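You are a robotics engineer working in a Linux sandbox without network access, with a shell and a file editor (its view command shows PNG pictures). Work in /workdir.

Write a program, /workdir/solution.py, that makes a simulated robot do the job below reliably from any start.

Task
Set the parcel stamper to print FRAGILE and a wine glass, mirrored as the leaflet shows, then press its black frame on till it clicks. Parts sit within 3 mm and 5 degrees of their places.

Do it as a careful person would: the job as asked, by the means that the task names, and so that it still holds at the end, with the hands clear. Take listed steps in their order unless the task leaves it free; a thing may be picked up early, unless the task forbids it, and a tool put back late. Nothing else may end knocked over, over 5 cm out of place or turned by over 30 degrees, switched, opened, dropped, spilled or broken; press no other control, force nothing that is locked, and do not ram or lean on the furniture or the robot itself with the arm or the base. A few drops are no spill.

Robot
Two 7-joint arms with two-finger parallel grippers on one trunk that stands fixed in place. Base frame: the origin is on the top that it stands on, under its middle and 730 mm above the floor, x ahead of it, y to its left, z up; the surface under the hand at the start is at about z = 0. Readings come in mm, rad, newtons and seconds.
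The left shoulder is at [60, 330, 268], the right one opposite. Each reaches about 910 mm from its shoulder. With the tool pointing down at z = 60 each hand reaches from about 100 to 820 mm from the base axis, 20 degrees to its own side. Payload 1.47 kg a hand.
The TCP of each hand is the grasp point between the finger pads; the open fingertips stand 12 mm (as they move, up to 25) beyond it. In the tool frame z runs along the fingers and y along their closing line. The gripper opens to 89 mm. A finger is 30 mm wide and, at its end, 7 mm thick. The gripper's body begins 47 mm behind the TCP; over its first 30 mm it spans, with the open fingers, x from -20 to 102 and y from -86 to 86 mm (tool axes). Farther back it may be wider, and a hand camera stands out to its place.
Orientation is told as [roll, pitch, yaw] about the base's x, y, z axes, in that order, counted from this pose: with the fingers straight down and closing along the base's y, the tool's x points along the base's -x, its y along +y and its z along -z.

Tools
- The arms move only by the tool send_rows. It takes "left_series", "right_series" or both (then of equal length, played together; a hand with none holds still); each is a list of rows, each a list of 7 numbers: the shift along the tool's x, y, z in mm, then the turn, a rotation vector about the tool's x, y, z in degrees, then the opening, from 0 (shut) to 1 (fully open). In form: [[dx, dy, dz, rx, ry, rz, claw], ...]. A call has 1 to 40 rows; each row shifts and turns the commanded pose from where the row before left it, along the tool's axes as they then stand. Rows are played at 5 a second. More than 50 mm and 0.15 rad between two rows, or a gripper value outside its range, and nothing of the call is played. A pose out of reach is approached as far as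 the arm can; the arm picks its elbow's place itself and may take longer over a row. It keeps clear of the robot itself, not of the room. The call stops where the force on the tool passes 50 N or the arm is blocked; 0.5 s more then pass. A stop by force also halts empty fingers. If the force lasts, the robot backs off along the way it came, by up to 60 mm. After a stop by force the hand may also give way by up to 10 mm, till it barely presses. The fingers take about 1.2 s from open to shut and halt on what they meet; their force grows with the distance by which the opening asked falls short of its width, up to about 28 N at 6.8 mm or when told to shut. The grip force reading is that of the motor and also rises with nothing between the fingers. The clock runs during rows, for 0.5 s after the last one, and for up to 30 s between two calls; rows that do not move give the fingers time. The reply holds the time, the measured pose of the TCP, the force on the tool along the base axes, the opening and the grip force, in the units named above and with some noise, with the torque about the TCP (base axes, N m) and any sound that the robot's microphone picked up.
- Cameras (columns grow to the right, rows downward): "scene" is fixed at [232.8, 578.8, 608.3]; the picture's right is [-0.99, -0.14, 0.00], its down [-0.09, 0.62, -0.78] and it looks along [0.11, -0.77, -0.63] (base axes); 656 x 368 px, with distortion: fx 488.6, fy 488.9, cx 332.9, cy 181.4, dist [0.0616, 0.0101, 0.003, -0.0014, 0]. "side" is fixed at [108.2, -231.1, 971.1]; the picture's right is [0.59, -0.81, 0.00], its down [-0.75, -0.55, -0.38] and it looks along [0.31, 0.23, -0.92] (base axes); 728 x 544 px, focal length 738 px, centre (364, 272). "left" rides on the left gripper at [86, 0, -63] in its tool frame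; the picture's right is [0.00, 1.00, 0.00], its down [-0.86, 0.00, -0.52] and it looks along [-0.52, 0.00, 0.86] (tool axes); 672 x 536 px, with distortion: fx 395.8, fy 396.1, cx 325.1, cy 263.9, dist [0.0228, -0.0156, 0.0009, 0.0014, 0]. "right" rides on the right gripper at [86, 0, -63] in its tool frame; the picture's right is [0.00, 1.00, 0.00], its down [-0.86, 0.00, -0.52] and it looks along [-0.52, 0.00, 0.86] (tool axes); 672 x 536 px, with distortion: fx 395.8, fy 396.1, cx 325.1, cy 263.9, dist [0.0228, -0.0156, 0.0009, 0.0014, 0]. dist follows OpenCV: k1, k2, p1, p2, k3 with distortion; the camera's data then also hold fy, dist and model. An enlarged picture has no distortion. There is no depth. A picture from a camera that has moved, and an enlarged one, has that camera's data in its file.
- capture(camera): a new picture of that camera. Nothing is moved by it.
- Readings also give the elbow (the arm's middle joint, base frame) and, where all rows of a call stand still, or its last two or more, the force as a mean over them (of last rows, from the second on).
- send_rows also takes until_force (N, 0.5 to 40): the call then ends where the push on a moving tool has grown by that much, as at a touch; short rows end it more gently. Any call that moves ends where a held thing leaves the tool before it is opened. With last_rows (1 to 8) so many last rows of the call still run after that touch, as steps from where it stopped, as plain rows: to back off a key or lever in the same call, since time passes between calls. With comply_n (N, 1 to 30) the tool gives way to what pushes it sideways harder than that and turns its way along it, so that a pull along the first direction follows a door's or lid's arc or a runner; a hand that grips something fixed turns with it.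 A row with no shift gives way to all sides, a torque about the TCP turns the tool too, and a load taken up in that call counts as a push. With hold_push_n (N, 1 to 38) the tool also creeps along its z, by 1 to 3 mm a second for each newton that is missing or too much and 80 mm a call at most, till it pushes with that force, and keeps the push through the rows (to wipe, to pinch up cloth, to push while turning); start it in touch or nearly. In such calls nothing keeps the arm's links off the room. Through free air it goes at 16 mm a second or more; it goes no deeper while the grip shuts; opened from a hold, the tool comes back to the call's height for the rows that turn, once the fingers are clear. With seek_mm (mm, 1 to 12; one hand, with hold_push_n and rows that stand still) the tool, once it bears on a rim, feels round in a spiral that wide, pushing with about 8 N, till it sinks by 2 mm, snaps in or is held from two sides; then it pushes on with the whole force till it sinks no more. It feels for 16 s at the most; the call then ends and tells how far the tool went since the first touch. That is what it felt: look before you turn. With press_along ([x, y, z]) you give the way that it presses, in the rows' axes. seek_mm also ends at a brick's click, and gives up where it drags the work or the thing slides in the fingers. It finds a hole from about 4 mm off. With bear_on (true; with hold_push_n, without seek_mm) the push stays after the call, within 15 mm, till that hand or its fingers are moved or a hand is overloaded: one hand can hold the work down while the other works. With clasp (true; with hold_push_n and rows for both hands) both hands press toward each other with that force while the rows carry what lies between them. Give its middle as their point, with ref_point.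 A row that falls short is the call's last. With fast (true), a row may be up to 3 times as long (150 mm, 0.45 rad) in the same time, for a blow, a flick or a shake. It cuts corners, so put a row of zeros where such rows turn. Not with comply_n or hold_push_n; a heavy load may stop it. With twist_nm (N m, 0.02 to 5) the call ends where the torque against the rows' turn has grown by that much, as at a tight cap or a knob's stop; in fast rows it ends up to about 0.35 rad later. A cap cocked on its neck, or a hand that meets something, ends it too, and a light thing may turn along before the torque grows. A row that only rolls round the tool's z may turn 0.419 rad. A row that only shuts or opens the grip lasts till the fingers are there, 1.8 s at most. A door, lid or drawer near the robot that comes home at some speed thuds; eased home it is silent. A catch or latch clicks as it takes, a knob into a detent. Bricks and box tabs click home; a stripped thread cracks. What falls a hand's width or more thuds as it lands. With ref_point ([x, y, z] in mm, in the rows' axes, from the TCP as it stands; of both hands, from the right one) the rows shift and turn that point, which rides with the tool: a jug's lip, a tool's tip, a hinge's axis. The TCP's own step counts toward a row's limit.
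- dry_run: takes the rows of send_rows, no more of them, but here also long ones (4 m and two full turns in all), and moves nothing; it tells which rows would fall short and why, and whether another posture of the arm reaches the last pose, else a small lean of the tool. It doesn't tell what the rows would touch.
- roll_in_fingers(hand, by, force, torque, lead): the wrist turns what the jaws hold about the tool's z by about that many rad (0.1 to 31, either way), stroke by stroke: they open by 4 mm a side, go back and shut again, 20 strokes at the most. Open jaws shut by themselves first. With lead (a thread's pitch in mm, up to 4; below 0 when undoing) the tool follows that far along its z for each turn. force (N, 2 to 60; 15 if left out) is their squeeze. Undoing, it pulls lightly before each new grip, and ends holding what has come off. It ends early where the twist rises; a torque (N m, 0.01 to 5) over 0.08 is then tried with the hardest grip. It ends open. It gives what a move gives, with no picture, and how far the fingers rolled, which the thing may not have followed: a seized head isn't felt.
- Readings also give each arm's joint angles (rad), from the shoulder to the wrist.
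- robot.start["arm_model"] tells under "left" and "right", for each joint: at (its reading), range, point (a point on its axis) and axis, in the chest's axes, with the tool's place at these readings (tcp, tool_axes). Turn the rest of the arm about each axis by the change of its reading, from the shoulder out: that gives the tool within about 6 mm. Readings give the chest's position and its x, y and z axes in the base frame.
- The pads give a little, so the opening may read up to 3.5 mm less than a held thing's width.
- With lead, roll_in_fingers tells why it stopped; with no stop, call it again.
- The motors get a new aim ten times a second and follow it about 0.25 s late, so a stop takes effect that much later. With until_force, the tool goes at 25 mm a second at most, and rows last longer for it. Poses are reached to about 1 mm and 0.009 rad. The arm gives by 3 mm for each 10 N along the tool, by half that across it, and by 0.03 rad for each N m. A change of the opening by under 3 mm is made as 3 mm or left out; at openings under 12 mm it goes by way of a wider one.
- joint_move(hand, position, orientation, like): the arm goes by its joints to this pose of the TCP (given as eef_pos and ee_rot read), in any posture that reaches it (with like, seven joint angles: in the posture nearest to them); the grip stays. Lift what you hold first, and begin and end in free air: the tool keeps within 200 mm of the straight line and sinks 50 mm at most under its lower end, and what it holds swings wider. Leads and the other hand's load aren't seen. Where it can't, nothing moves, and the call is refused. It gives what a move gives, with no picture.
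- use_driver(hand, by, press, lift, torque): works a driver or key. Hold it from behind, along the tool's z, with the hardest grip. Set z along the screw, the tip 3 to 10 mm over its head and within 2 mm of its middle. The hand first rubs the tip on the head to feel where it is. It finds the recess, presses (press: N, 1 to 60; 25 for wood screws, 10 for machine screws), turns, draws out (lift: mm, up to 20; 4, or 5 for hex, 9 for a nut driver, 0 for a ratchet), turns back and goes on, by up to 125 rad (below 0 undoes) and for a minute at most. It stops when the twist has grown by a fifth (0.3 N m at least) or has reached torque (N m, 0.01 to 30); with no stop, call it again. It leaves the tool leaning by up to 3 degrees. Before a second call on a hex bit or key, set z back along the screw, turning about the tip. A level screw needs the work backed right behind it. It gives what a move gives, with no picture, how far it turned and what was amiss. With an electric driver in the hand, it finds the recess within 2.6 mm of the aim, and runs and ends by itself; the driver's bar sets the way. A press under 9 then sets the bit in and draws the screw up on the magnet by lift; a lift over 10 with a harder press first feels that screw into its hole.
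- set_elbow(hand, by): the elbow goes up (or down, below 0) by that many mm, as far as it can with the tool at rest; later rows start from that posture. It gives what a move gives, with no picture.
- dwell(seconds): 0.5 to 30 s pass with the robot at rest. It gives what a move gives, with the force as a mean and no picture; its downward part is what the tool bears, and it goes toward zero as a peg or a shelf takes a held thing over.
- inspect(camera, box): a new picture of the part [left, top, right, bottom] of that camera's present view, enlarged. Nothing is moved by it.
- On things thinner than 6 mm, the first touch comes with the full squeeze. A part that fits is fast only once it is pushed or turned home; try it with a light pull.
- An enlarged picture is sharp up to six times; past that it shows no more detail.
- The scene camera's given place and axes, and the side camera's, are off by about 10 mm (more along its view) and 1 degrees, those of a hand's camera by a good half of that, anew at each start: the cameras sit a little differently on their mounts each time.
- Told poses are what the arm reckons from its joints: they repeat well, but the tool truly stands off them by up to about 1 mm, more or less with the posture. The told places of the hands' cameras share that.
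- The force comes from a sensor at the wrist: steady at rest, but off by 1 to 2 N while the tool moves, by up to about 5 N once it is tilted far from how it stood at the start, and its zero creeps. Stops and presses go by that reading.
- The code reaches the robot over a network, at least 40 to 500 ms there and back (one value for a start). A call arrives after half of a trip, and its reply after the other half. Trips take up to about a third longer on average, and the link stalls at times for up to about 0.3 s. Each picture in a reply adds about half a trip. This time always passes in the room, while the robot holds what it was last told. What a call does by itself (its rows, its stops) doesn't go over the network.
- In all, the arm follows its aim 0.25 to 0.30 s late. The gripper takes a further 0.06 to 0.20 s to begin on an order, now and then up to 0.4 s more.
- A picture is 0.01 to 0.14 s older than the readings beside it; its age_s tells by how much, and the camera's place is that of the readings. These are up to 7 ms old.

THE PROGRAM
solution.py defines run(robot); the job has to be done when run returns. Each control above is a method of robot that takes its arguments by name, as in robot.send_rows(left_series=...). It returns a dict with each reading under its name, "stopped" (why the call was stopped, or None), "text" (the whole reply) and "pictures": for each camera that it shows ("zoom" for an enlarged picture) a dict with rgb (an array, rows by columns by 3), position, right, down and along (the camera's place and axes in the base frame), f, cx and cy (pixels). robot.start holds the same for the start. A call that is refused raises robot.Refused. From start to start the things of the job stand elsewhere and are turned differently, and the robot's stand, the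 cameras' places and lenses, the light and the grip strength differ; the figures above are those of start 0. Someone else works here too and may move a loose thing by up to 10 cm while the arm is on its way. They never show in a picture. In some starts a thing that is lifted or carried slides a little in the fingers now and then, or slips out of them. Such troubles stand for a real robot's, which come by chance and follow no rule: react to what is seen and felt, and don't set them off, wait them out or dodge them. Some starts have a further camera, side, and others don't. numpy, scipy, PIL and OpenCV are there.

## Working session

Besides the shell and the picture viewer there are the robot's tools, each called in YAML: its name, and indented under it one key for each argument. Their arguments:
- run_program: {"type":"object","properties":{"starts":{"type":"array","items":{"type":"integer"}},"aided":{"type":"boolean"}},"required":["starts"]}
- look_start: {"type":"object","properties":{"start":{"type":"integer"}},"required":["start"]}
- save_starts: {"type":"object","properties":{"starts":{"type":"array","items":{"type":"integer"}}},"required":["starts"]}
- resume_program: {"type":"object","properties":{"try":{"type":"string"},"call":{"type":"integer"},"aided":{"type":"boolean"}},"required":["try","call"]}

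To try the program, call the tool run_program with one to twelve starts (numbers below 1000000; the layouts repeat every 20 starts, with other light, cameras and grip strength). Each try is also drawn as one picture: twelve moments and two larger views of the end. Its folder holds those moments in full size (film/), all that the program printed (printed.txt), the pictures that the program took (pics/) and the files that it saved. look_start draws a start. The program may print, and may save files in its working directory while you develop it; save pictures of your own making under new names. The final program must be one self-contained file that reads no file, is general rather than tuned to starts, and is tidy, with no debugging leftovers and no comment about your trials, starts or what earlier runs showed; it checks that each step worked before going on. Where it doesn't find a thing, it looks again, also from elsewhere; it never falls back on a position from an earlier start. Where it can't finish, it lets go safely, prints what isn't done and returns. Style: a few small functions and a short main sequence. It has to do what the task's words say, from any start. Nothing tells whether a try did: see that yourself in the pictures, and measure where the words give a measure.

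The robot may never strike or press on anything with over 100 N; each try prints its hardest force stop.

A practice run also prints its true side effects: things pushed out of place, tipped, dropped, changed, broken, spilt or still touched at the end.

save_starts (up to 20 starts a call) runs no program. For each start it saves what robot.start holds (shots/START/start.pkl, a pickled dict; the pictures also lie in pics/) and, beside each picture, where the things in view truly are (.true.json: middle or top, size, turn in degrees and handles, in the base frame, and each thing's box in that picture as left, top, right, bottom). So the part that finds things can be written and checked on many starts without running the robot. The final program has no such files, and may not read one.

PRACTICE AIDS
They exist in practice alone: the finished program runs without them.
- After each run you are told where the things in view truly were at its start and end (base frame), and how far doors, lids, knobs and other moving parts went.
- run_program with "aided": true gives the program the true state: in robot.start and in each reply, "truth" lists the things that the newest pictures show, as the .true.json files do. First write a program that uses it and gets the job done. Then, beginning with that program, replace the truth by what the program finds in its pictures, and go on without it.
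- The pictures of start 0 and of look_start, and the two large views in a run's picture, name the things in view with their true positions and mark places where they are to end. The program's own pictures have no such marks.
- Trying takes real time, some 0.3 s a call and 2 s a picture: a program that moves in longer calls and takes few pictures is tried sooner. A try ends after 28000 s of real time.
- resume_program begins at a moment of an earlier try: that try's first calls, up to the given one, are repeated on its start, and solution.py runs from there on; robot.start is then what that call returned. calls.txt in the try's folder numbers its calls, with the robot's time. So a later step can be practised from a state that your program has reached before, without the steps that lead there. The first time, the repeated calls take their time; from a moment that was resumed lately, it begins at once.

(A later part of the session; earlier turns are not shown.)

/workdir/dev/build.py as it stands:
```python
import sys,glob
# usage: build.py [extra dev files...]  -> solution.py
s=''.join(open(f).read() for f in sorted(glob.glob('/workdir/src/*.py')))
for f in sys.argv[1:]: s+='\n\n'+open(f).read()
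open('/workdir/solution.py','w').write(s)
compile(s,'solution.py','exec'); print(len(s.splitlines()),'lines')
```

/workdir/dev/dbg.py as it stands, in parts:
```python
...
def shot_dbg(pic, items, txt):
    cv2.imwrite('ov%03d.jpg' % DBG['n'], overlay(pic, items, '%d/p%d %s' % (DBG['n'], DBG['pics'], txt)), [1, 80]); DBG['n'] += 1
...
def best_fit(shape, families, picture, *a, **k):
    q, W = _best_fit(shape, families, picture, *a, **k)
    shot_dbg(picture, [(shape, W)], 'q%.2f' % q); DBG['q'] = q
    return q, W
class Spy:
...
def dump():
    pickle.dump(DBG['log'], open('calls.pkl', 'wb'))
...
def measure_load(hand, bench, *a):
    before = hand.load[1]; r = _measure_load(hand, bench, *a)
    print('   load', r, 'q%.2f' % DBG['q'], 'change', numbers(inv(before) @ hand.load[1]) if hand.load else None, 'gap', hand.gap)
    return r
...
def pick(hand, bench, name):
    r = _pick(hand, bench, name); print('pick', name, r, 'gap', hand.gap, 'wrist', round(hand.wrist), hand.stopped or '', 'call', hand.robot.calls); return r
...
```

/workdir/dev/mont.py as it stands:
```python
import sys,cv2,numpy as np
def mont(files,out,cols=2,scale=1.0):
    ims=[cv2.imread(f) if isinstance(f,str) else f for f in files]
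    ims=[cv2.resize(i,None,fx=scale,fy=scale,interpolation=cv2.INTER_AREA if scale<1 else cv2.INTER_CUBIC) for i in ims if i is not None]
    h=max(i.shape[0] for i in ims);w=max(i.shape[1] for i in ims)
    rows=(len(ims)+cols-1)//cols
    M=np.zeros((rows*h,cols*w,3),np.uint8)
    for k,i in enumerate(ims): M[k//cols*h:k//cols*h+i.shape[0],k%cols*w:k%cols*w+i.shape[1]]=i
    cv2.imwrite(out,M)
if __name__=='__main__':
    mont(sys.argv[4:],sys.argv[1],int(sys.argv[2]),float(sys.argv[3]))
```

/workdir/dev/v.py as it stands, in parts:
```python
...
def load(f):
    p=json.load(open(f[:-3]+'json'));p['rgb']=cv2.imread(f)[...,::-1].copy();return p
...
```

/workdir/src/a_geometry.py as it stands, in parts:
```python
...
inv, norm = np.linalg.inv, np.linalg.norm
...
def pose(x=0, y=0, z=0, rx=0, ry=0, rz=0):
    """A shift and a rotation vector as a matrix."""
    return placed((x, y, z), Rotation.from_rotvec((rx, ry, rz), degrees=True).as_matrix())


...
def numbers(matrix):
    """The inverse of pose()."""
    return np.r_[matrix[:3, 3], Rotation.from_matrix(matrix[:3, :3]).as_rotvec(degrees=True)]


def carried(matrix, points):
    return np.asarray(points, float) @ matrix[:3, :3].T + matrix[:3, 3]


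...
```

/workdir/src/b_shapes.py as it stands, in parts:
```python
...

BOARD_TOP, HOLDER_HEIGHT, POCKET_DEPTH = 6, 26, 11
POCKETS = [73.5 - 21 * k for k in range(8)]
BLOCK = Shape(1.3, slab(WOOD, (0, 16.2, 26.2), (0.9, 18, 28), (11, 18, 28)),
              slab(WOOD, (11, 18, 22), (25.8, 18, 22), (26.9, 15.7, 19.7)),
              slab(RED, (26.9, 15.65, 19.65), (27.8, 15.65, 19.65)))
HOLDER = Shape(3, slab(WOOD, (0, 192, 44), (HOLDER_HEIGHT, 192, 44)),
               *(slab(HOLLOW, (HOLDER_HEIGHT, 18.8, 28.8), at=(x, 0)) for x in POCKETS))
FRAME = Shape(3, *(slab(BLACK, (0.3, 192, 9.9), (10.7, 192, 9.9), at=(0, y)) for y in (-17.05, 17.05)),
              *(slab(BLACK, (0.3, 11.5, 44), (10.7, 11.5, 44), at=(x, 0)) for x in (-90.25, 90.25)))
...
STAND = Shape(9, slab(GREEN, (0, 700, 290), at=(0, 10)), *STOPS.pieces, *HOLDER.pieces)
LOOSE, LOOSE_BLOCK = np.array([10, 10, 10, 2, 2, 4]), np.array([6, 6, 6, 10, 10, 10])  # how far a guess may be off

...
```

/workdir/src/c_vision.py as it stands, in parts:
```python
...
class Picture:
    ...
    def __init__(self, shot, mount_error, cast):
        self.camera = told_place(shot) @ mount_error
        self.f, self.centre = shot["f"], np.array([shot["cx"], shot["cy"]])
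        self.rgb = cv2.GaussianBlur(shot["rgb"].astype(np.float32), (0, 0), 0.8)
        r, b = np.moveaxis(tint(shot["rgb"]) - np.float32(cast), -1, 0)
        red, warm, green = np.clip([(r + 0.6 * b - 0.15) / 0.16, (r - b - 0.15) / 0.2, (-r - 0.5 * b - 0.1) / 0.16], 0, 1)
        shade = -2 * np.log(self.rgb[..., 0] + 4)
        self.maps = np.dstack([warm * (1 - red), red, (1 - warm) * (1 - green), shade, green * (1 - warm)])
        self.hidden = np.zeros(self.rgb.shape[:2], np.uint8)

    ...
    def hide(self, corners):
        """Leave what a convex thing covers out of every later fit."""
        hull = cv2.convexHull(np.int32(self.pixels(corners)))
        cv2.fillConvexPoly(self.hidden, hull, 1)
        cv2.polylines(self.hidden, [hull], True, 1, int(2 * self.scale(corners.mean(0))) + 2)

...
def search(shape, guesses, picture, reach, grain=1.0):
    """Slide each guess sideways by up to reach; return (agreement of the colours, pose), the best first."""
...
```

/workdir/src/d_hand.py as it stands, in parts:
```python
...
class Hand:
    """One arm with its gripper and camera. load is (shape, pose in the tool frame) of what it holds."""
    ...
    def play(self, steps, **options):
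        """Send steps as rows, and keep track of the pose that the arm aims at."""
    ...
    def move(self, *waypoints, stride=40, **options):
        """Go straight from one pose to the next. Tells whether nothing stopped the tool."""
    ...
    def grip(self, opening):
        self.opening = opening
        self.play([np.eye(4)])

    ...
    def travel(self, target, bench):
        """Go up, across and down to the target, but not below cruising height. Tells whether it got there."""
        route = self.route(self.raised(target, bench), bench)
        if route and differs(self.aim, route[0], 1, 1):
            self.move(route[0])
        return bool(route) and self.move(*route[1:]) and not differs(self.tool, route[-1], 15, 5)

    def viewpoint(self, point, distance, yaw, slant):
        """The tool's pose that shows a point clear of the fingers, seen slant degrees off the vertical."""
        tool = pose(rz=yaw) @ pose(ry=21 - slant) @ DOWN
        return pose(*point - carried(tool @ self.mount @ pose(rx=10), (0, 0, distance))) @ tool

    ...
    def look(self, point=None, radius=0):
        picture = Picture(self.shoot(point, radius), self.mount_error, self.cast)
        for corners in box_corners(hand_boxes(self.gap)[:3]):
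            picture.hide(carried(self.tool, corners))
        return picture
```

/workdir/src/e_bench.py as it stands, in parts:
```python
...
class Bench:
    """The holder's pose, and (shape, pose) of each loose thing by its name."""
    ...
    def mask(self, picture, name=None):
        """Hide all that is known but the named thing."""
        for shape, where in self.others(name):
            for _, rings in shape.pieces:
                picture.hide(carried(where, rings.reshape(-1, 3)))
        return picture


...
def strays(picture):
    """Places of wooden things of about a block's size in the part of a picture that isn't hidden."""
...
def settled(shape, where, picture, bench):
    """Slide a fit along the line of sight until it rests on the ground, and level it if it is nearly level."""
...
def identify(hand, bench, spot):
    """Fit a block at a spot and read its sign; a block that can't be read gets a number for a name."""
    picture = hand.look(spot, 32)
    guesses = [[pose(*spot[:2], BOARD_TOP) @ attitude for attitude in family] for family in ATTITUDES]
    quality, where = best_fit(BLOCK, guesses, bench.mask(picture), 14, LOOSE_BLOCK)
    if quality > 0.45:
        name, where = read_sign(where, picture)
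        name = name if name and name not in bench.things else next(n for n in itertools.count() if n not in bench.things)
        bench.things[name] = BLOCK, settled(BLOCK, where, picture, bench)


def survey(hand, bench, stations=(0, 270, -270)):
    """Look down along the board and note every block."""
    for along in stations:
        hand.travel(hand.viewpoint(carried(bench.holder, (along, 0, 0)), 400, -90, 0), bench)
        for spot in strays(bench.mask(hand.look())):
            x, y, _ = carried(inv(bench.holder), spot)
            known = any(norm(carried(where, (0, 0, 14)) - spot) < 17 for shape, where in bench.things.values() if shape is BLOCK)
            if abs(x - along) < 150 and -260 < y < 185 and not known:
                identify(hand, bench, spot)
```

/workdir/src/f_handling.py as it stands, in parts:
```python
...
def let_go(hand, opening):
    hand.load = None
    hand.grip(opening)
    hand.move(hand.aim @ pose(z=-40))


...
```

View /workdir/dev/m1.png

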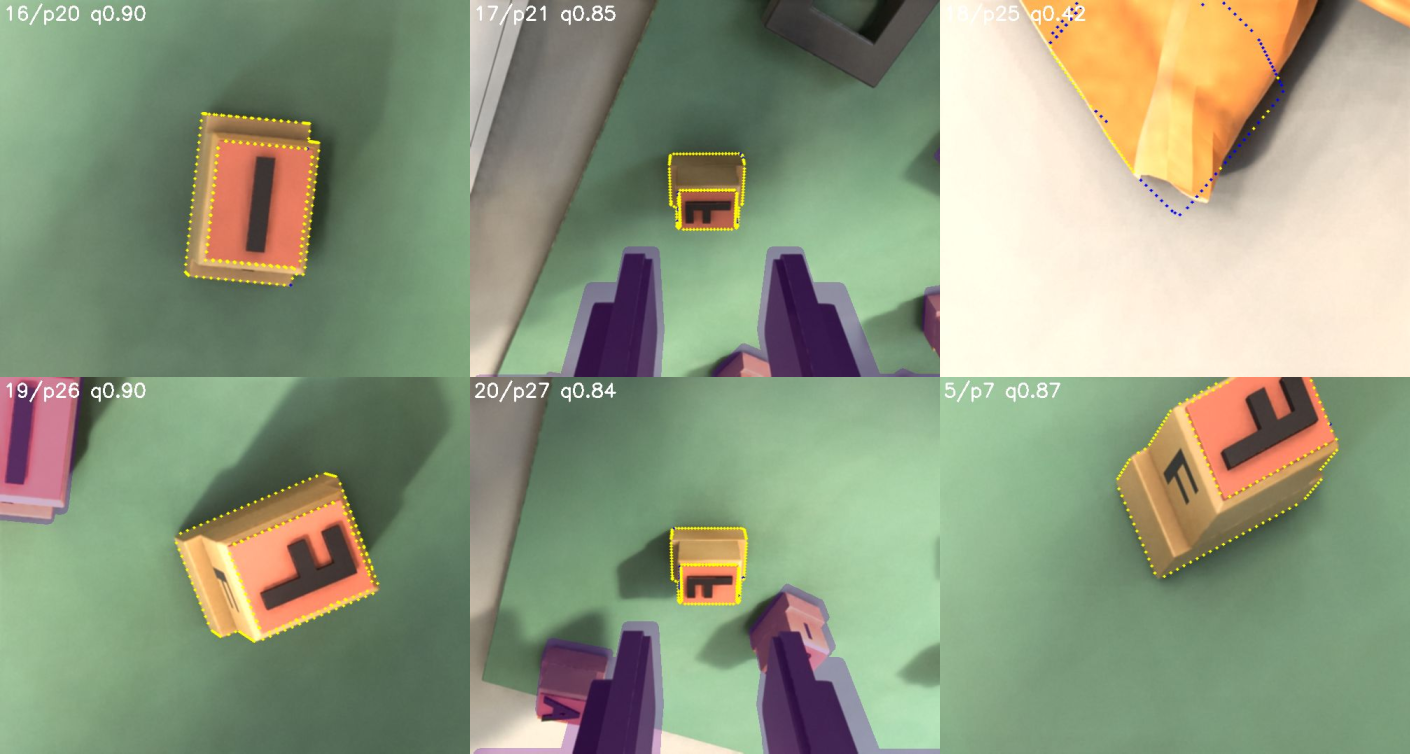

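```bash
cd /workdir && python3 - <<'E'
def sub(f,a,b):
    s=open(f).read(); assert s.count(a)==1,(f,a,s.count(a)); open(f,'w').write(s.replace(a,b))
sub('src/b_shapes.py','= 6, 26, 11','= 6, 26, 12')
sub('src/c_vision.py','''        self.maps = np.dstack([warm * (1 - red), red, (1 - warm) * (1 - green), shade, green * (1 - warm)])
''','''        dark = np.clip(2 - 1.6 * self.rgb[..., 1] / np.median(self.rgb[..., 1]), 0.5, 1)
        self.maps = np.dstack([warm * (1 - red), red, (1 - warm) * (1 - green) * dark, shade, green * (1 - warm)])
''')
s=open('src/e_bench.py').read()
s=s[:s.index('def survey(')]+'''def spot_frame(bench, picture, middle):
    where = search(FRAME, [pose(*middle, rz=yaw) for yaw in range(0, 180, 5)], picture, 220, 3)[0][1]
    quality, where = best_fit(FRAME, [[where @ pose(rz=turn) for turn in range(-4, 5, 2)]], picture, 12, LOOSE, 1.5)
    if quality > 0.55:
        bench.things["frame"] = FRAME, settled(FRAME, where, picture, bench)


def survey(hand, bench, stations=(0, 265, -265)):
    """Look down along the board and note the frame and every block that isn't known yet."""
    for along in stations:
        middle = carried(bench.holder, (along, 0, 0))
        hand.travel(hand.viewpoint(middle, 400, -90, 0), bench)
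        picture = bench.mask(hand.look())
        picture.hide(carried(bench.holder, LEAFLET))
        if "frame" not in bench.things:
            spot_frame(bench, picture, middle)
        for spot in strays(picture):
            x, y, _ = carried(inv(bench.holder), spot)
            known = any(norm(carried(where, (0, 0, 14)) - spot) < 17 for shape, where in bench.things.values() if shape is BLOCK)
            if abs(x - along) < 145 and -260 < y < 185 and not known:
                identify(hand, bench, spot)
'''
s=s.replace('if quality > 0.45:','if quality > 0.55:')
open('src/e_bench.py','w').write(s)
sub('src/b_shapes.py','LOOSE, LOOSE_BLOCK','LEAFLET = np.array([(x, y, z) for x in (-290, 290) for y, z in ((200, 0), (340, 260), (400, 0))])\nLOOSE, LOOSE_BLOCK')
E
cat >> dev/dbg.py <<'E'
def resumed(robot, run):
    r = robot.r
    robot.start = dict(r.start, pictures={'right': r.capture(camera='right')['pictures']['right']})
    hand, bench = Hand(robot, 'right'), Bench()
    hand.opening = hand.gap
    hand.cast, hand.mount_error, bench.holder, things = pickle.load(open('/workdir/runs/%s/state.pkl' % run, 'rb'))
    bench.things = {n: (FRAME if n == 'frame' else BLOCK, w) for n, w in things.items()}
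    return hand, bench
def brief(hand):
    return ' | '.join(l for l in hand.text.split('\n') if not l.startswith(('left', 'chest', 'right_joint', 'right_elbow', 'right joints')))
E
cat > dev/x2.py <<'E'
def run(robot):
    robot = Spy(robot)
    try:
        hand, bench = resumed(robot, '007_start0')
        survey(hand, bench, (0,))
        print(numbers(bench.things['frame'][1]))
        pick(hand, bench, 'frame')
        measure_load(hand, bench, 0)
        held = hand.load[1]; print(numbers(held))
        held = held if (hand.tool @ held)[:3, 0] @ bench.holder[:3, 0] > 0 else held @ pose(rz=180)
        target = bench.holder @ pose(-0, 0, 26) @ inv(held)
        hand.travel(target, bench)
        picture = hand.look()
        picture.hide(carried(hand.tool @ held, FRAME.corners))
        shot_dbg(picture, [(HOLDER, bench.holder)], 'hover')
        hand.move(pose(z=22) @ target); hand.look()
        hand.move(pose(z=-3) @ target, stride=1, until_force=6)
        print((hand.tool - target)[:3, 3], brief(hand)); hand.look()
        for f in (8, 14, 20, 28, 36):
            hand.play([np.eye(4)] * 5, hold_push_n=f)
            print(f, (hand.tool - target)[:3, 3], brief(hand))
        hand.look()
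        let_go(hand, 54)
        hand.travel(hand.viewpoint(carried(bench.holder, (0, 0, 30)), 200, 0, 50), bench); hand.look(carried(bench.holder, (0, 0, 30)), 85)
    except Exception:
        print(traceback.format_exc())
    dump()
E
python3 dev/build.py dev/dbg.py dev/x2.py; tail -3 runs/007_start0/calls.txt
```

```text
837 lines
225 318.2 s dry_run
226 323.9 s send_rows
227 324.1 s inspect
```

resume_program:
  try: "007_start0"
  call: 226

```text
start 0: the program ran to its end; ended at 377 s after 36 calls; force stops 0; side effects: none; picture: runs/008_start0/film.png
truly, at the start (base frame, mm): letter f block middle [473.0, 25.0, 21.0], turned -63.0 degrees; letter r block middle [374.0, -379.0, 21.0], turned 67.0 degrees; letter a block middle [476.0, 189.0, 21.0], turned 98.0 degrees; letter g block middle [492.0, -314.0, 21.0], turned -1.0 degrees; letter i block middle [398.0, 127.0, 21.0], turned 175.0 degrees; letter l block middle [242.0, -436.0, 21.0], turned 180.0 degrees; letter e block middle [331.0, 42.0, 21.0], turned -140.0 degrees; wine glass block middle [329.0, -257.0, 21.0], turned -69.0 degrees; retaining frame middle [462.0, -130.0, 12.0], turned -90.0 degrees; type holder middle [362.0, -130.0, 19.0], turned -90.0 degrees; leaflet middle [649.0, -121.0, 133.0], turned -91.0 degrees; green work board middle [372.0, -130.0, 9.0], turned -90.0 degrees; letter o block middle [302.0, 100.0, 21.0], turned -94.0 degrees; orange t-shirt middle [340.0, 391.0, 31.0], its own corners (two of the hem, then the upper outer ends) [[353.0, 357.0, 7.0], [357.0, 384.0, 1.0], [425.0, 449.0, 1.0], [238.0, 363.0, 1.0]], the middle of its top edge [322.0, 435.0, 2.0], 21% lying open; letter t block middle [277.0, -280.0, 21.0], turned -87.0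 degrees; letter p block middle [432.0, -360.0, 21.0], turned 94.0 degrees
truly, at the end (base frame, mm): letter f block middle [363.0, -202.0, 35.0], turned -90.0 degrees; letter r block middle [363.0, -181.0, 35.0], turned -90.0 degrees; letter a block middle [363.0, -160.0, 35.0], turned -90.0 degrees; letter g block middle [363.0, -139.0, 35.0], turned -91.0 degrees; letter i block middle [363.0, -118.0, 35.0], turned 90.0 degrees; letter l block middle [363.0, -97.0, 35.0], turned -90.0 degrees; letter e block middle [363.0, -76.0, 35.0], turned -91.0 degrees; wine glass block middle [363.0, -55.0, 35.0], turned -90.0 degrees; retaining frame middle [363.0, -129.0, 39.0], turned 90.0 degrees; type holder middle [363.0, -129.0, 19.0], turned -90.0 degrees; green work board middle [372.0, -130.0, 9.0], turned -90.0 degrees; letter t block middle [277.0, -280.0, 21.0], turned -87.0 degrees; letter o block middle [302.0, 100.0, 21.0], turned -94.0 degrees; letter p block middle [432.0, -360.0, 21.0], turned 94.0 degrees; red tape gun middle [251.0, 634.0, 29.0], turned 10.0 degrees; orange t-shirt middle [340.0, 391.0, 31.0], its own corners (two of the hem, then the upper outer ends) [[353.0, 357.0, 7.0], [357.0, 384.0, 1.0], [425.0, 449.0, 1.0], [238.0, 363.0, 1.0]], the middle of its top edge [322.0, 435.0, 2.0], 21% lying open
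[ 462.33 -130.28    5.7     0.      0.     89.79]
pick frame 0.0 gap 44.0 wrist -39  call 12
   load True q0.80 change [-0.92  0.2   0.64 -0.26  0.66 -0.16] gap 44.0
[  -0.89   -0.21   26.56 -179.97    0.07   -1.04]
[ 0.22 -0.66  1.73] t: 354.6 | right_eef_pos: [362.0, -129.4, 60.3] | right_ee_rot: [0.0, 0.002, 1.565] | right_contact_force: [-0.6, 0.2, 0.7] | right_moment: [0.01, -0.07, 0.0] | right_finger_gap: 44.0 | right_grip_force: 27.4 | stopped in row 23 (right hand): the force on the tool changed by as much as was asked; the commanded pose now lies on the row's line, as far along as the tool got
8 [ 0.52 -0.46  1.53] t: 356.7 | right_eef_pos: [362.3, -129.2, 60.1] | right_ee_rot: [0.002, 0.002, 1.565] | right_contact_force: [-3.2, -1.1, 6.8] | right_mean force: [-3.06, -1.19, 6.77] | right_moment: [0.24, 0.03, 0.0] | right_finger_gap: 44.0 | right_grip_force: 27.6
14 [ 0.62 -0.26  1.33] t: 358.4 | right_eef_pos: [362.4, -129.0, 59.9] | right_ee_rot: [0.002, 0.002, 1.565] | right_contact_force: [-3.2, -1.8, 11.9] | right_mean force: [-3.56, -2.02, 12.56] | right_moment: [0.21, 0.11, 0.0] | right_finger_gap: 44.0 | right_grip_force: 27.0
20 [ 0.52 -0.26  0.23] t: 360.2 | right_eef_pos: [362.3, -129.0, 58.8] | right_ee_rot: [0.003, 0.005, 1.565] | right_contact_force: [-6.4, -1.8, 18.7] | right_mean force: [-6.4, -1.72, 18.2] | right_moment: [0.12, 0.14, 0.0] | right_finger_gap: 44.0 | right_grip_force: 27.7 | heard: snap
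28 [ 0.92 -0.06  0.03] t: 362.0 | right_eef_pos: [362.7, -128.8, 58.6] | right_ee_rot: [0.003, 0.009, 1.567] | right_contact_force: [-9.1, -4.2, 27.7] | right_mean force: [-9.12, -4.13, 27.41] | right_moment: [-0.03, 0.21, 0.06] | right_finger_gap: 44.0 | right_grip_force: 27.3
36 [ 1.52  0.54 -4.37] t: 363.7 | right_eef_pos: [363.3, -128.2, 54.2] | right_ee_rot: [0.004, 0.01, 1.569] | right_contact_force: [-11.1, -2.6, 30.9] | right_mean force: [-10.86, -3.34, 31.04] | right_moment: [-0.11, 0.21, 0.09] | right_finger_gap: 44.0 | right_grip_force: 27.8
```

```bash
cd /workdir; ls runs/008_start0 runs/008_start0/pics | tr '\n' ' '; python3 dev/mont.py dev/m1.png 3 0.9 runs/008_start0/ov*.jpg $(ls runs/008_start0/pics/*zoom.png | tail -4)
```

```text
runs/008_start0: calls.pkl calls.txt film film.png ov000.jpg ov001.jpg ov002.jpg ov003.jpg pics printed.txt solution.py  runs/008_start0/pics: 262_right.json 262_right.png 265_zoom.json 265_zoom.png 270_zoom.json 270_zoom.png 279_zoom.json 279_zoom.png 282_zoom.json 282_zoom.png 284_zoom.json 284_zoom.png 287_zoom.json 287_zoom.png 293_zoom.json 293_zoom.png 300_zoom.json 300_zoom.png 
```

View /workdir/dev/m1.png

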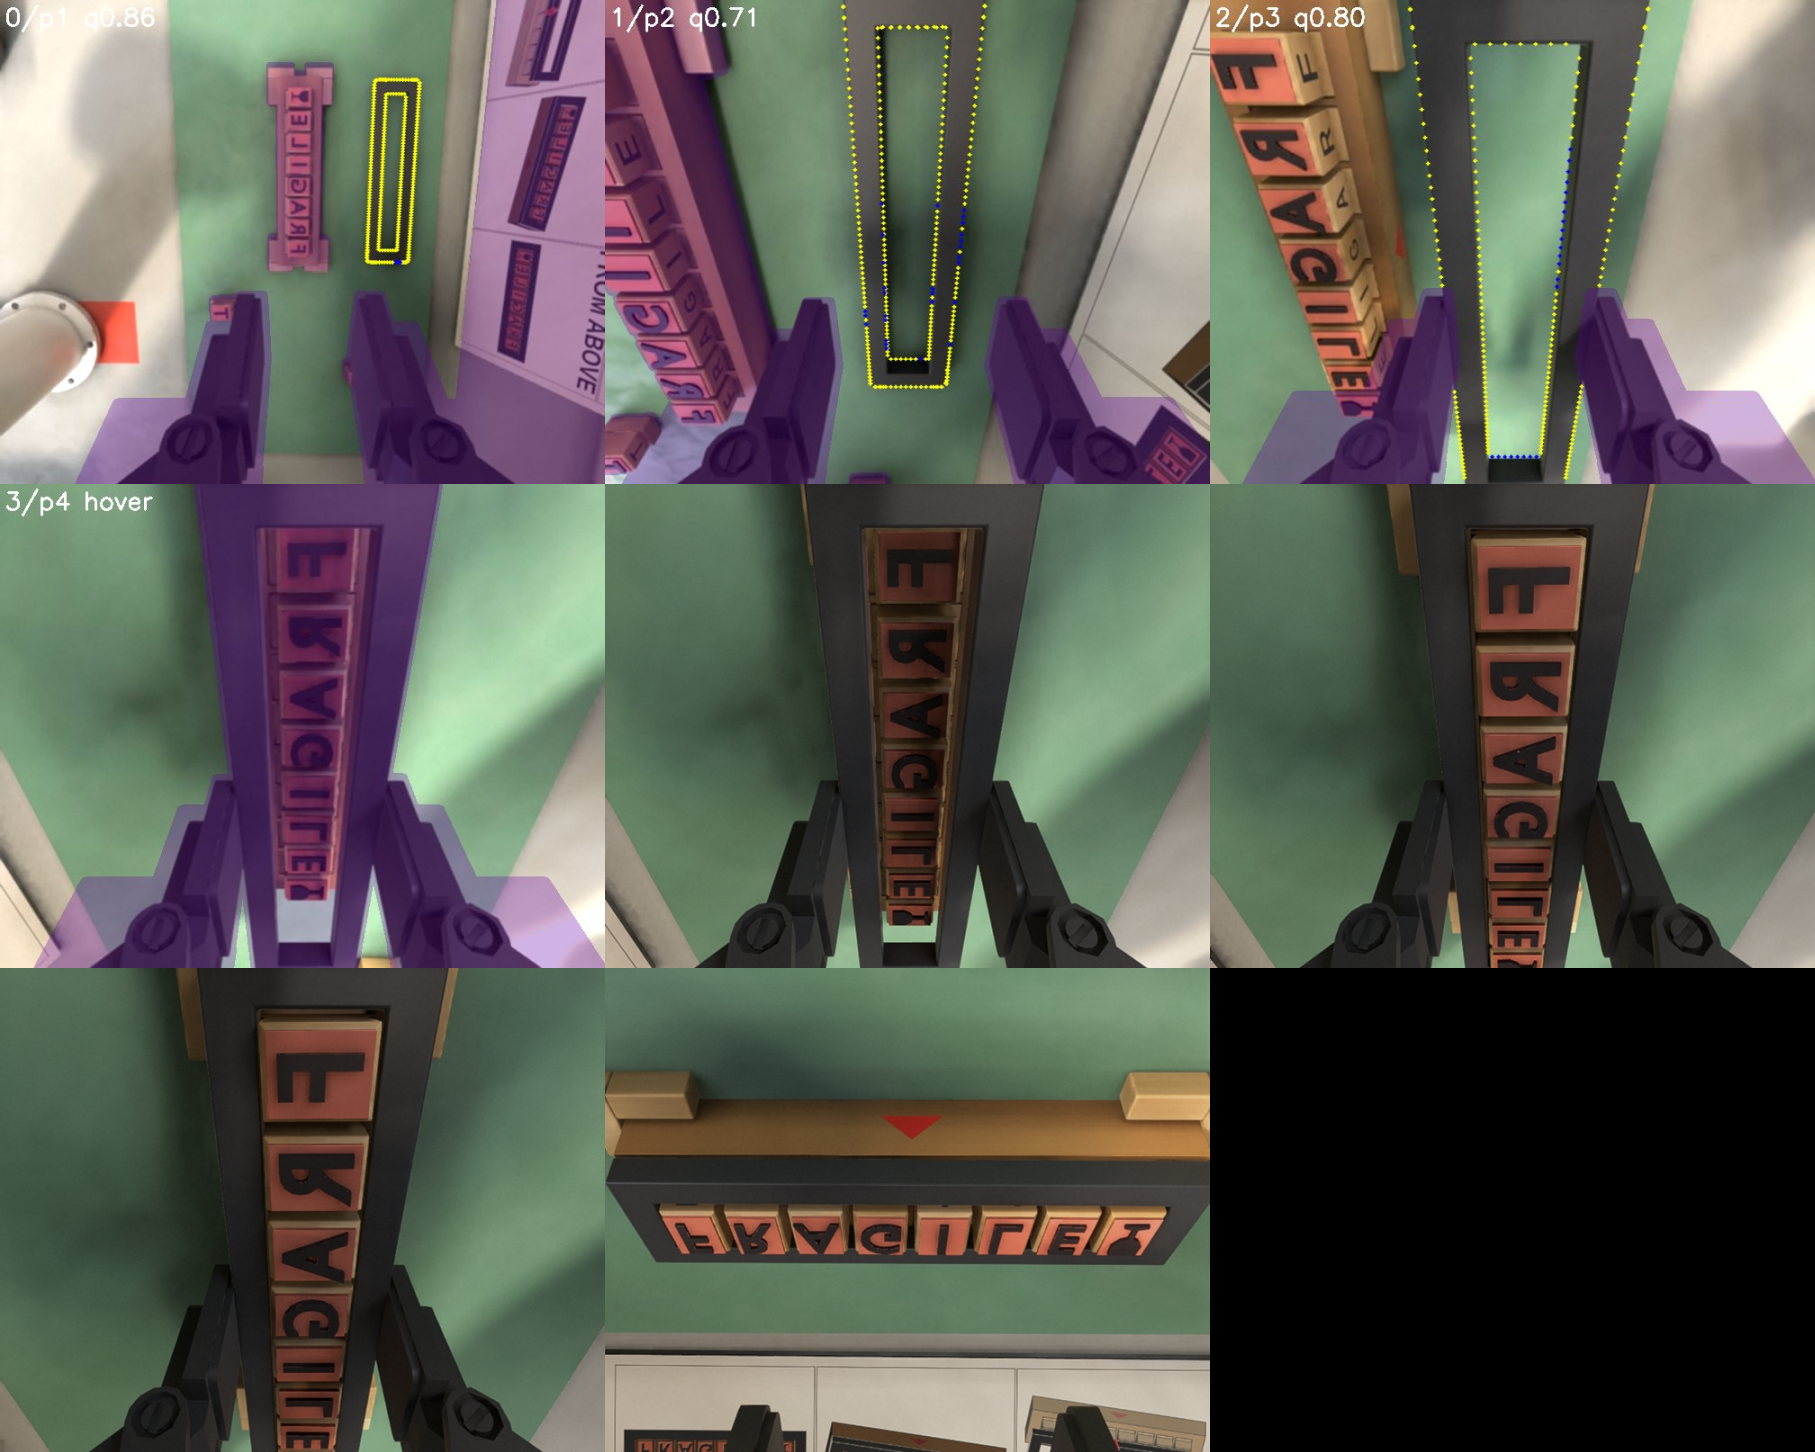

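```bash
cd /workdir && cat > dev/x2.py <<'E'
def run(robot):
    robot = Spy(robot)
    try:
        hand, bench = resumed(robot, '007_start0')
        bench.holder = pose(1, 0.5, 0) @ bench.holder
        def side():
            hand.travel(hand.viewpoint(carried(bench.holder, (0, -22, 26)), 190, 0, 66), bench); hand.look(carried(bench.holder, (0, -22, 26)), 85); hand.look(carried(bench.holder, (0, -22, 26)), 30)
        side()
        hand.grip(27)
        for along in (0, 70, -70):
            target = bench.holder @ pose(along, 0, 37, rx=180) @ pose(z=-25)
            hand.travel(target, bench); hand.move(pose(z=6) @ target)
            hand.move(pose(z=-3) @ target, stride=1, until_force=6)
            print(along, (hand.tool - target)[:3, 3], brief(hand))
            for f in (10, 38):
                hand.play([np.eye(4)] * 8, hold_push_n=f)
                print(f, (hand.tool - target)[:3, 3], brief(hand))
            hand.move(pose(z=30) @ hand.aim)
        side()
    except Exception:
        print(traceback.format_exc())
    dump()
E
python3 dev/build.py dev/dbg.py dev/x2.py; tail -3 runs/008_start0/calls.txt; head -3 runs/008_start0/calls.txt
```

```text
832 lines
260 368.7 s send_rows
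261 376.3 s send_rows
262 376.5 s inspect
1 0.2 s dry_run
2 3.8 s send_rows
3 4.0 s dry_run
```

resume_program:
  try: "008_start0"
  call: 261

```text
start 0: the program ran to its end; ended at 429 s after 33 calls; force stops 0; side effects: none; picture: runs/009_start0/film.png
truly, at the start (base frame, mm): letter f block middle [473.0, 25.0, 21.0], turned -63.0 degrees; letter r block middle [374.0, -379.0, 21.0], turned 67.0 degrees; letter a block middle [476.0, 189.0, 21.0], turned 98.0 degrees; letter g block middle [492.0, -314.0, 21.0], turned -1.0 degrees; letter i block middle [398.0, 127.0, 21.0], turned 175.0 degrees; letter l block middle [242.0, -436.0, 21.0], turned 180.0 degrees; letter e block middle [331.0, 42.0, 21.0], turned -140.0 degrees; wine glass block middle [329.0, -257.0, 21.0], turned -69.0 degrees; retaining frame middle [462.0, -130.0, 12.0], turned -90.0 degrees; type holder middle [362.0, -130.0, 19.0], turned -90.0 degrees; leaflet middle [649.0, -121.0, 133.0], turned -91.0 degrees; green work board middle [372.0, -130.0, 9.0], turned -90.0 degrees; letter o block middle [302.0, 100.0, 21.0], turned -94.0 degrees; orange t-shirt middle [340.0, 391.0, 31.0], its own corners (two of the hem, then the upper outer ends) [[353.0, 357.0, 7.0], [357.0, 384.0, 1.0], [425.0, 449.0, 1.0], [238.0, 363.0, 1.0]], the middle of its top edge [322.0, 435.0, 2.0], 21% lying open; letter t block middle [277.0, -280.0, 21.0], turned -87.0 degrees; letter p block middle [432.0, -360.0, 21.0], turned 94.0 degrees
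truly, at the end (base frame, mm): letter f block middle [363.0, -203.0, 35.0], turned -90.0 degrees; letter r block middle [363.0, -181.0, 35.0], turned -90.0 degrees; letter a block middle [363.0, -161.0, 35.0], turned -90.0 degrees; letter g block middle [363.0, -140.0, 35.0], turned -90.0 degrees; letter i block middle [364.0, -119.0, 35.0], turned 90.0 degrees; letter l block middle [363.0, -97.0, 35.0], turned -90.0 degrees; letter e block middle [364.0, -77.0, 35.0], turned -90.0 degrees; wine glass block middle [364.0, -55.0, 35.0], turned -90.0 degrees; retaining frame middle [363.0, -129.0, 38.0], turned 90.0 degrees; type holder middle [363.0, -129.0, 19.0], turned -90.0 degrees; green work board middle [373.0, -130.0, 9.0], turned -90.0 degrees; letter o block middle [303.0, 100.0, 21.0], turned -94.0 degrees; letter p block middle [433.0, -360.0, 21.0], turned 94.0 degrees; red tape gun middle [251.0, 634.0, 29.0], turned 10.0 degrees; orange t-shirt middle [340.0, 391.0, 31.0], its own corners (two of the hem, then the upper outer ends) [[353.0, 357.0, 7.0], [357.0, 384.0, 1.0], [425.0, 449.0, 1.0], [238.0, 363.0, 1.0]], the middle of its top edge [322.0, 435.0, 2.0], 21% lying open; leaflet middle [649.0, -121.0, 133.0], turned -91.0 degrees
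t
10 [ 5.63 24.26  9.5 ] t: 400.0 | right_eef_pos: [368.6, -103.4, 77.5] | right_ee_rot: [-0.197, -0.127, 0.857] | right_contact_force: [-5.8, 0.0, 9.2] | right_mean force: [-5.12, -0.27, 8.24] | right_moment: [-0.09, 0.19, -0.02] | right_finger_gap: 27.8 | right_grip_force: 1.5
38 [12.03 25.76 -2.5 ] t: 402.4 | right_eef_pos: [375.0, -101.9, 65.5] | right_ee_rot: [-0.22, -0.124, 0.845] | right_contact_force: [-13.0, -3.9, 36.1] | right_mean force: [-11.58, -1.16, 27.51] | right_moment: [-0.92, 0.07, -0.39] | right_finger_gap: 33.3 | right_grip_force: 10.6 | heard: snap
70 [13.69 91.36 11.  ] t: 407.9 | right_eef_pos: [376.6, -106.3, 79.0] | right_ee_rot: [-0.211, -0.115, 0.885] | right_contact_force: [-1.7, 0.3, 3.6] | right_moment: [-0.11, 0.01, -0.05] | right_finger_gap: 27.8 | right_grip_force: 0.4 | stopped in row 11 (right hand): the force on the tool changed by as much as was asked; the commanded pose now lies on the row's line, as far along as the tool got
10 [13.09 92.56  9.9 ] t: 410.3 | right_eef_pos: [376.0, -105.1, 77.9] | right_ee_rot: [-0.206, -0.113, 0.895] | right_contact_force: [-4.2, 0.1, 8.1] | right_mean force: [-4.72, 0.2, 9.05] | right_moment: [-0.14, 0.17, -0.05] | right_finger_gap: 27.8 | right_grip_force: 0.9
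38 [ 23.19  92.66 -13.4 ] t: 413.2 | right_eef_pos: [386.1, -105.0, 54.6] | right_ee_rot: [-0.213, -0.124, 0.897] | right_contact_force: [3.2, 2.1, 6.4] | right_mean force: [-4.01, 2.35, 15.88] | right_moment: [-0.09, 0.0, -0.06] | right_finger_gap: 28.9 | right_grip_force: 0.1
-70 [ 18.96 -44.64   9.9 ] t: 417.8 | right_eef_pos: [382.0, -102.3, 77.9] | right_ee_rot: [-0.211, -0.1, 0.92] | right_contact_force: [-0.5, -0.7, 1.9] | right_moment: [-0.15, -0.02, -0.02] | right_finger_gap: 27.4 | right_grip_force: 0.0 | stopped in row 6 (right hand): the force on the tool changed by as much as was asked; the commanded pose now lies on the row's line, as far along as the tool got
10 [ 20.26 -43.24   6.8 ] t: 420.3 | right_eef_pos: [383.3, -100.9, 74.8] | right_ee_rot: [-0.209, -0.101, 0.921] | right_contact_force: [-3.7, 1.5, 7.1] | right_mean force: [-3.84, 0.82, 7.21] | right_moment: [-0.11, 0.1, -0.05] | right_finger_gap: 28.1 | right_grip_force: 1.6
38 [ 30.96 -43.04 -22.4 ] t: 422.6 | right_eef_pos: [394.0, -100.7, 45.6] | right_ee_rot: [-0.181, -0.121, 0.939] | right_contact_force: [-13.2, -8.1, 43.2] | right_mean force: [-6.27, -1.13, 20.79] | right_moment: [0.68, 1.08, 0.74] | right_finger_gap: 31.4 | right_grip_force: 3.8
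```

```bash
cd /workdir; head -3 runs/009_start0/printed.txt | cut -c1-600; cat > dev/calls.py <<'E'
import pickle,sys,numpy as np
L=pickle.load(open(f'/workdir/runs/{sys.argv[1]}/calls.pkl','rb'))
a=int(sys.argv[2]) if len(sys.argv)>2 else 1; b=int(sys.argv[3]) if len(sys.argv)>3 else len(L)
for i,(n,k,r) in enumerate(L,1):
    if not a<=i<=b: continue
    rows=k.get('right_series') or k.get('left_series') or []
    o={x:y for x,y in k.items() if 'series' not in x}
    if n=='send_rows': print(i,r['t'],len(rows),'rows',o,r['right_eef_pos'],np.degrees(r['right_ee_rot']).round(1),'q',np.round(r['right_joint angles'],1),'F',r['right_contact_force'],'gap',r['right_finger_gap'],(r['stopped'] or '')[:150],r.get('heard',''))
    elif n=='dry_run': print(i,n,len(rows),r['text'][:200].replace('\n',' | '))
    else: print(i,n,o)
E
python3 dev/calls.py 009_start0; python3 dev/mont.py dev/m1.png 2 1.2 $(ls runs/009_start0/pics/*zoom.png | tail -4)
```

```text
0 [ 6.13 22.86 11.4 ] t: 397.7 | right_eef_pos: [369.1, -104.8, 79.4] | right_ee_rot: [-0.201, -0.133, 0.853] | right_contact_force: [-0.3, 0.3, 1.4] | right_moment: [-0.12, -0.07, -0.05] | right_finger_gap: 26.6 | right_grip_force: 0.0 | stopped in row 34 (right hand): the force on the tool changed by as much as was asked; the commanded pose now lies on the row's line, as far along as the tool got
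10 [ 5.63 24.26  9.5 ] t: 400.0 | right_eef_pos: [368.6, -103.4, 77.5] | right_ee_rot: [-0.197, -0.127, 0.857] | right_contact_force: [-5.8, 0.0, 9.2] | right_mean force: [-5.12, -0.27, 8.24] | right_moment: [-0.09, 0.19, -0.02] | right_finger_gap: 27.8 | right_grip_force: 1.5
38 [12.03 25.76 -2.5 ] t: 402.4 | right_eef_pos: [375.0, -101.9, 65.5] | right_ee_rot: [-0.22, -0.124, 0.845] | right_contact_force: [-13.0, -3.9, 36.1] | right_mean force: [-11.58, -1.16, 27.51] | right_moment: [-0.92, 0.07, -0.39] | right_finger_gap: 33.3 | right_grip_force: 10.6 | heard: snap
1 dry_run 3 right hand would fall short: row 2, 3 (row 2: joint 1 at its end (1 is at the shoulder); short by 33.0 mm and 0.175 rad; another posture of the arm reaches the last pose)
2 dry_run 25 right hand would fall short: row 2, 3, 4, 5, 6, 7, 8, 9, 10, 11, 12, 13, 14, 23, 24, 25 (row 2: joint 1, 7 at its end (1 is at the shoulder); short by 2.0 mm and 0.209 rad; another posture of the arm 
3 inspect {'camera': 'right', 'box': [103, 0, 569, 371]}
4 inspect {'camera': 'right', 'box': [254, 91, 418, 222]}
5 379.3 1 rows {} [314.7, -128.2, 152.6] [ -0.1 -29.1   0.1] q [ 3.1  1.1 -2.   2.9  1.   0.7 -2.9] F [-0.4, 0.8, -0.2] gap 27.4  
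6 dry_run 19 right hand would fall short: row 5 (row 5: the arm would meet the robot's body; short by 5.0 mm and 0.279 rad; another posture of the arm reaches the last pose)
7 dry_run 8 right hand would fall short: row 2, 3, 4, 5, 6, 7, 8 (row 2: joint 1, 7 at its end (1 is at the shoulder); short by 7.0 mm and 0.157 rad; another posture of the arm reaches the last pose)
8 381.1 12 rows {} [319.8, -126.1, 145.4] [ -2.2 -27.    7.8] q [ 3.1  1.  -2.   2.9  0.9  0.6 -3.1] F [-0.4, 0.6, 0.0] gap 27.4  
9 390.1 40 rows {'until_force': 6} [349.8, -110.6, 110.4] [ -9.5 -16.6  31.1] q [ 3.   0.4 -2.2  2.8  0.3  0.4 -3.1] F [-0.4, 0.6, 0.0] gap 27.4  
10 397.7 40 rows {'until_force': 6} [369.1, -104.8, 79.4] [-11.5  -7.6  48.9] q [ 3.   0.1 -2.3  2.7 -0.2  0.4 -3.1] F [-0.3, 0.3, 1.4] gap 26.6 stopped in row 34 (right hand): the force on the tool changed by as much as was asked; the commanded pose now lies on the row's line, as far along as  
11 400.0 8 rows {'hold_push_n': 10} [368.6, -103.4, 77.5] [-11.3  -7.3  49.1] q [ 3.   0.1 -2.3  2.7 -0.2  0.4 -3.1] F [-5.8, 0.0, 9.2] gap 27.8  
12 402.4 8 rows {'hold_push_n': 38} [375.0, -101.9, 65.5] [-12.6  -7.1  48.4] q [ 2.9  0.  -2.3  2.7 -0.5  0.4 -2.9] F [-13.0, -3.9, 36.1] gap 33.3  snap
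13 403.5 1 rows {} [375.2, -104.8, 82.9] [-11.8  -7.7  48.8] q [ 3.   0.1 -2.3  2.7 -0.2  0.4 -3.1] F [-0.4, 0.7, -0.1] gap 27.4  
14 dry_run 22 right hand would fall short: row 1 (row 1: joint 1, 7 at its end (1 is at the shoulder); short by 14.0 mm and 0.0 rad; another posture of the arm reaches the last pose)
15 dry_run 5 right hand would fall short: row 1, 2, 3, 4, 5 (row 1: joint 1, 7 at its end (1 is at the shoulder); short by 14.0 mm and 0.0 rad; another posture of the arm reaches the last pose)
16 404.9 6 rows {} [375.2, -104.7, 82.8] [-11.8  -7.7  48.8] q [ 3.   0.1 -2.3  2.7 -0.2  0.4 -3.1] F [-0.4, 0.7, -0.2] gap 27.4  
17 407.9 40 rows {'until_force': 6} [376.6, -106.3, 79.0] [-12.1  -6.6  50.7] q [ 3.   0.1 -2.3  2.7 -0.3  0.4 -3.1] F [-1.7, 0.3, 3.6] gap 27.8 stopped in row 11 (right hand): the force on the tool changed by as much as was asked; the commanded pose now lies on the row's line, as far along as  
18 410.3 8 rows {'hold_push_n': 10} [376.0, -105.1, 77.9] [-11.8  -6.5  51.3] q [ 3.   0.1 -2.3  2.7 -0.3  0.4 -3.1] F [-4.2, 0.1, 8.1] gap 27.8  
19 413.2 8 rows {'hold_push_n': 38} [386.1, -105.0, 54.6] [-12.2  -7.1  51.4] q [ 2.9 -0.1 -2.3  2.6 -0.6  0.4 -2.8] F [3.2, 2.1, 6.4] gap 28.9  
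20 414.4 1 rows {} [383.1, -106.8, 80.3] [-12.5  -6.6  51.3] q [ 3.1  0.1 -2.4  2.6 -0.3  0.4 -3.1] F [-0.3, 0.7, -0.3] gap 27.4  
21 dry_run 23 right hand would fall short: row 1 (row 1: joint 1, 7 at its end (1 is at the shoulder); short by 16.0 mm and 0.0 rad; another posture of the arm reaches the last pose)
22 dry_run 5 right hand would fall short: row 1, 2, 3, 4, 5 (row 1: joint 1, 7 at its end (1 is at the shoulder); short by 16.0 mm and 0.0 rad; another posture of the arm reaches the last pose)
23 415.9 6 rows {} [383.1, -106.7, 80.2] [-12.5  -6.7  51.3] q [ 3.1  0.1 -2.4  2.6 -0.3  0.4 -3.1] F [-0.2, 0.7, -0.3] gap 27.4  
24 417.8 40 rows {'until_force': 6} [382.0, -102.3, 77.9] [-12.1  -5.7  52.7] q [ 3.1  0.1 -2.4  2.6 -0.4  0.4 -3.1] F [-0.5, -0.7, 1.9] gap 27.4 stopped in row 6 (right hand): the force on the tool changed by as much as was asked; the commanded pose now lies on the row's line, as far along as t 
25 420.3 8 rows {'hold_push_n': 10} [383.3, -100.9, 74.8] [-12.   -5.8  52.8] q [ 3.   0.  -2.4  2.6 -0.4  0.4 -3.1] F [-3.7, 1.5, 7.1] gap 28.1  
26 422.6 8 rows {'hold_push_n': 38} [394.0, -100.7, 45.6] [-10.4  -6.9  53.8] q [ 3.  -0.1 -2.4  2.6 -0.7  0.3 -2.9] F [-13.2, -8.1, 43.2] gap 31.4  
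27 423.6 1 rows {} [392.1, -104.0, 63.7] [-12.2  -5.9  52.9] q [ 2.9 -0.  -2.3  2.6 -0.5  0.4 -3. ] F [-0.6, -0.1, 1.7] gap 28.5  
28 dry_run 6 every row is in reach
29 425.9 1 rows {} [392.1, -103.4, 96.5] [-12.1  -6.   52.9] q [ 2.1 -0.6 -1.4  2.5 -1.1  0.9 -2.6] F [-0.4, 0.6, -0.3] gap 27.4  
30 428.3 8 rows {} [272.4, -128.4, 126.3] [ -0.1 -45.1  -0.2] q [ 1.7 -0.7 -0.5  3.  -1.4  1.1 -1. ] F [0.1, 1.3, -0.4] gap 27.4  
31 inspect {'camera': 'right', 'box': [112, 15, 561, 374]}
32 inspect {'camera': 'right', 'box': [257, 131, 416, 257]}
```

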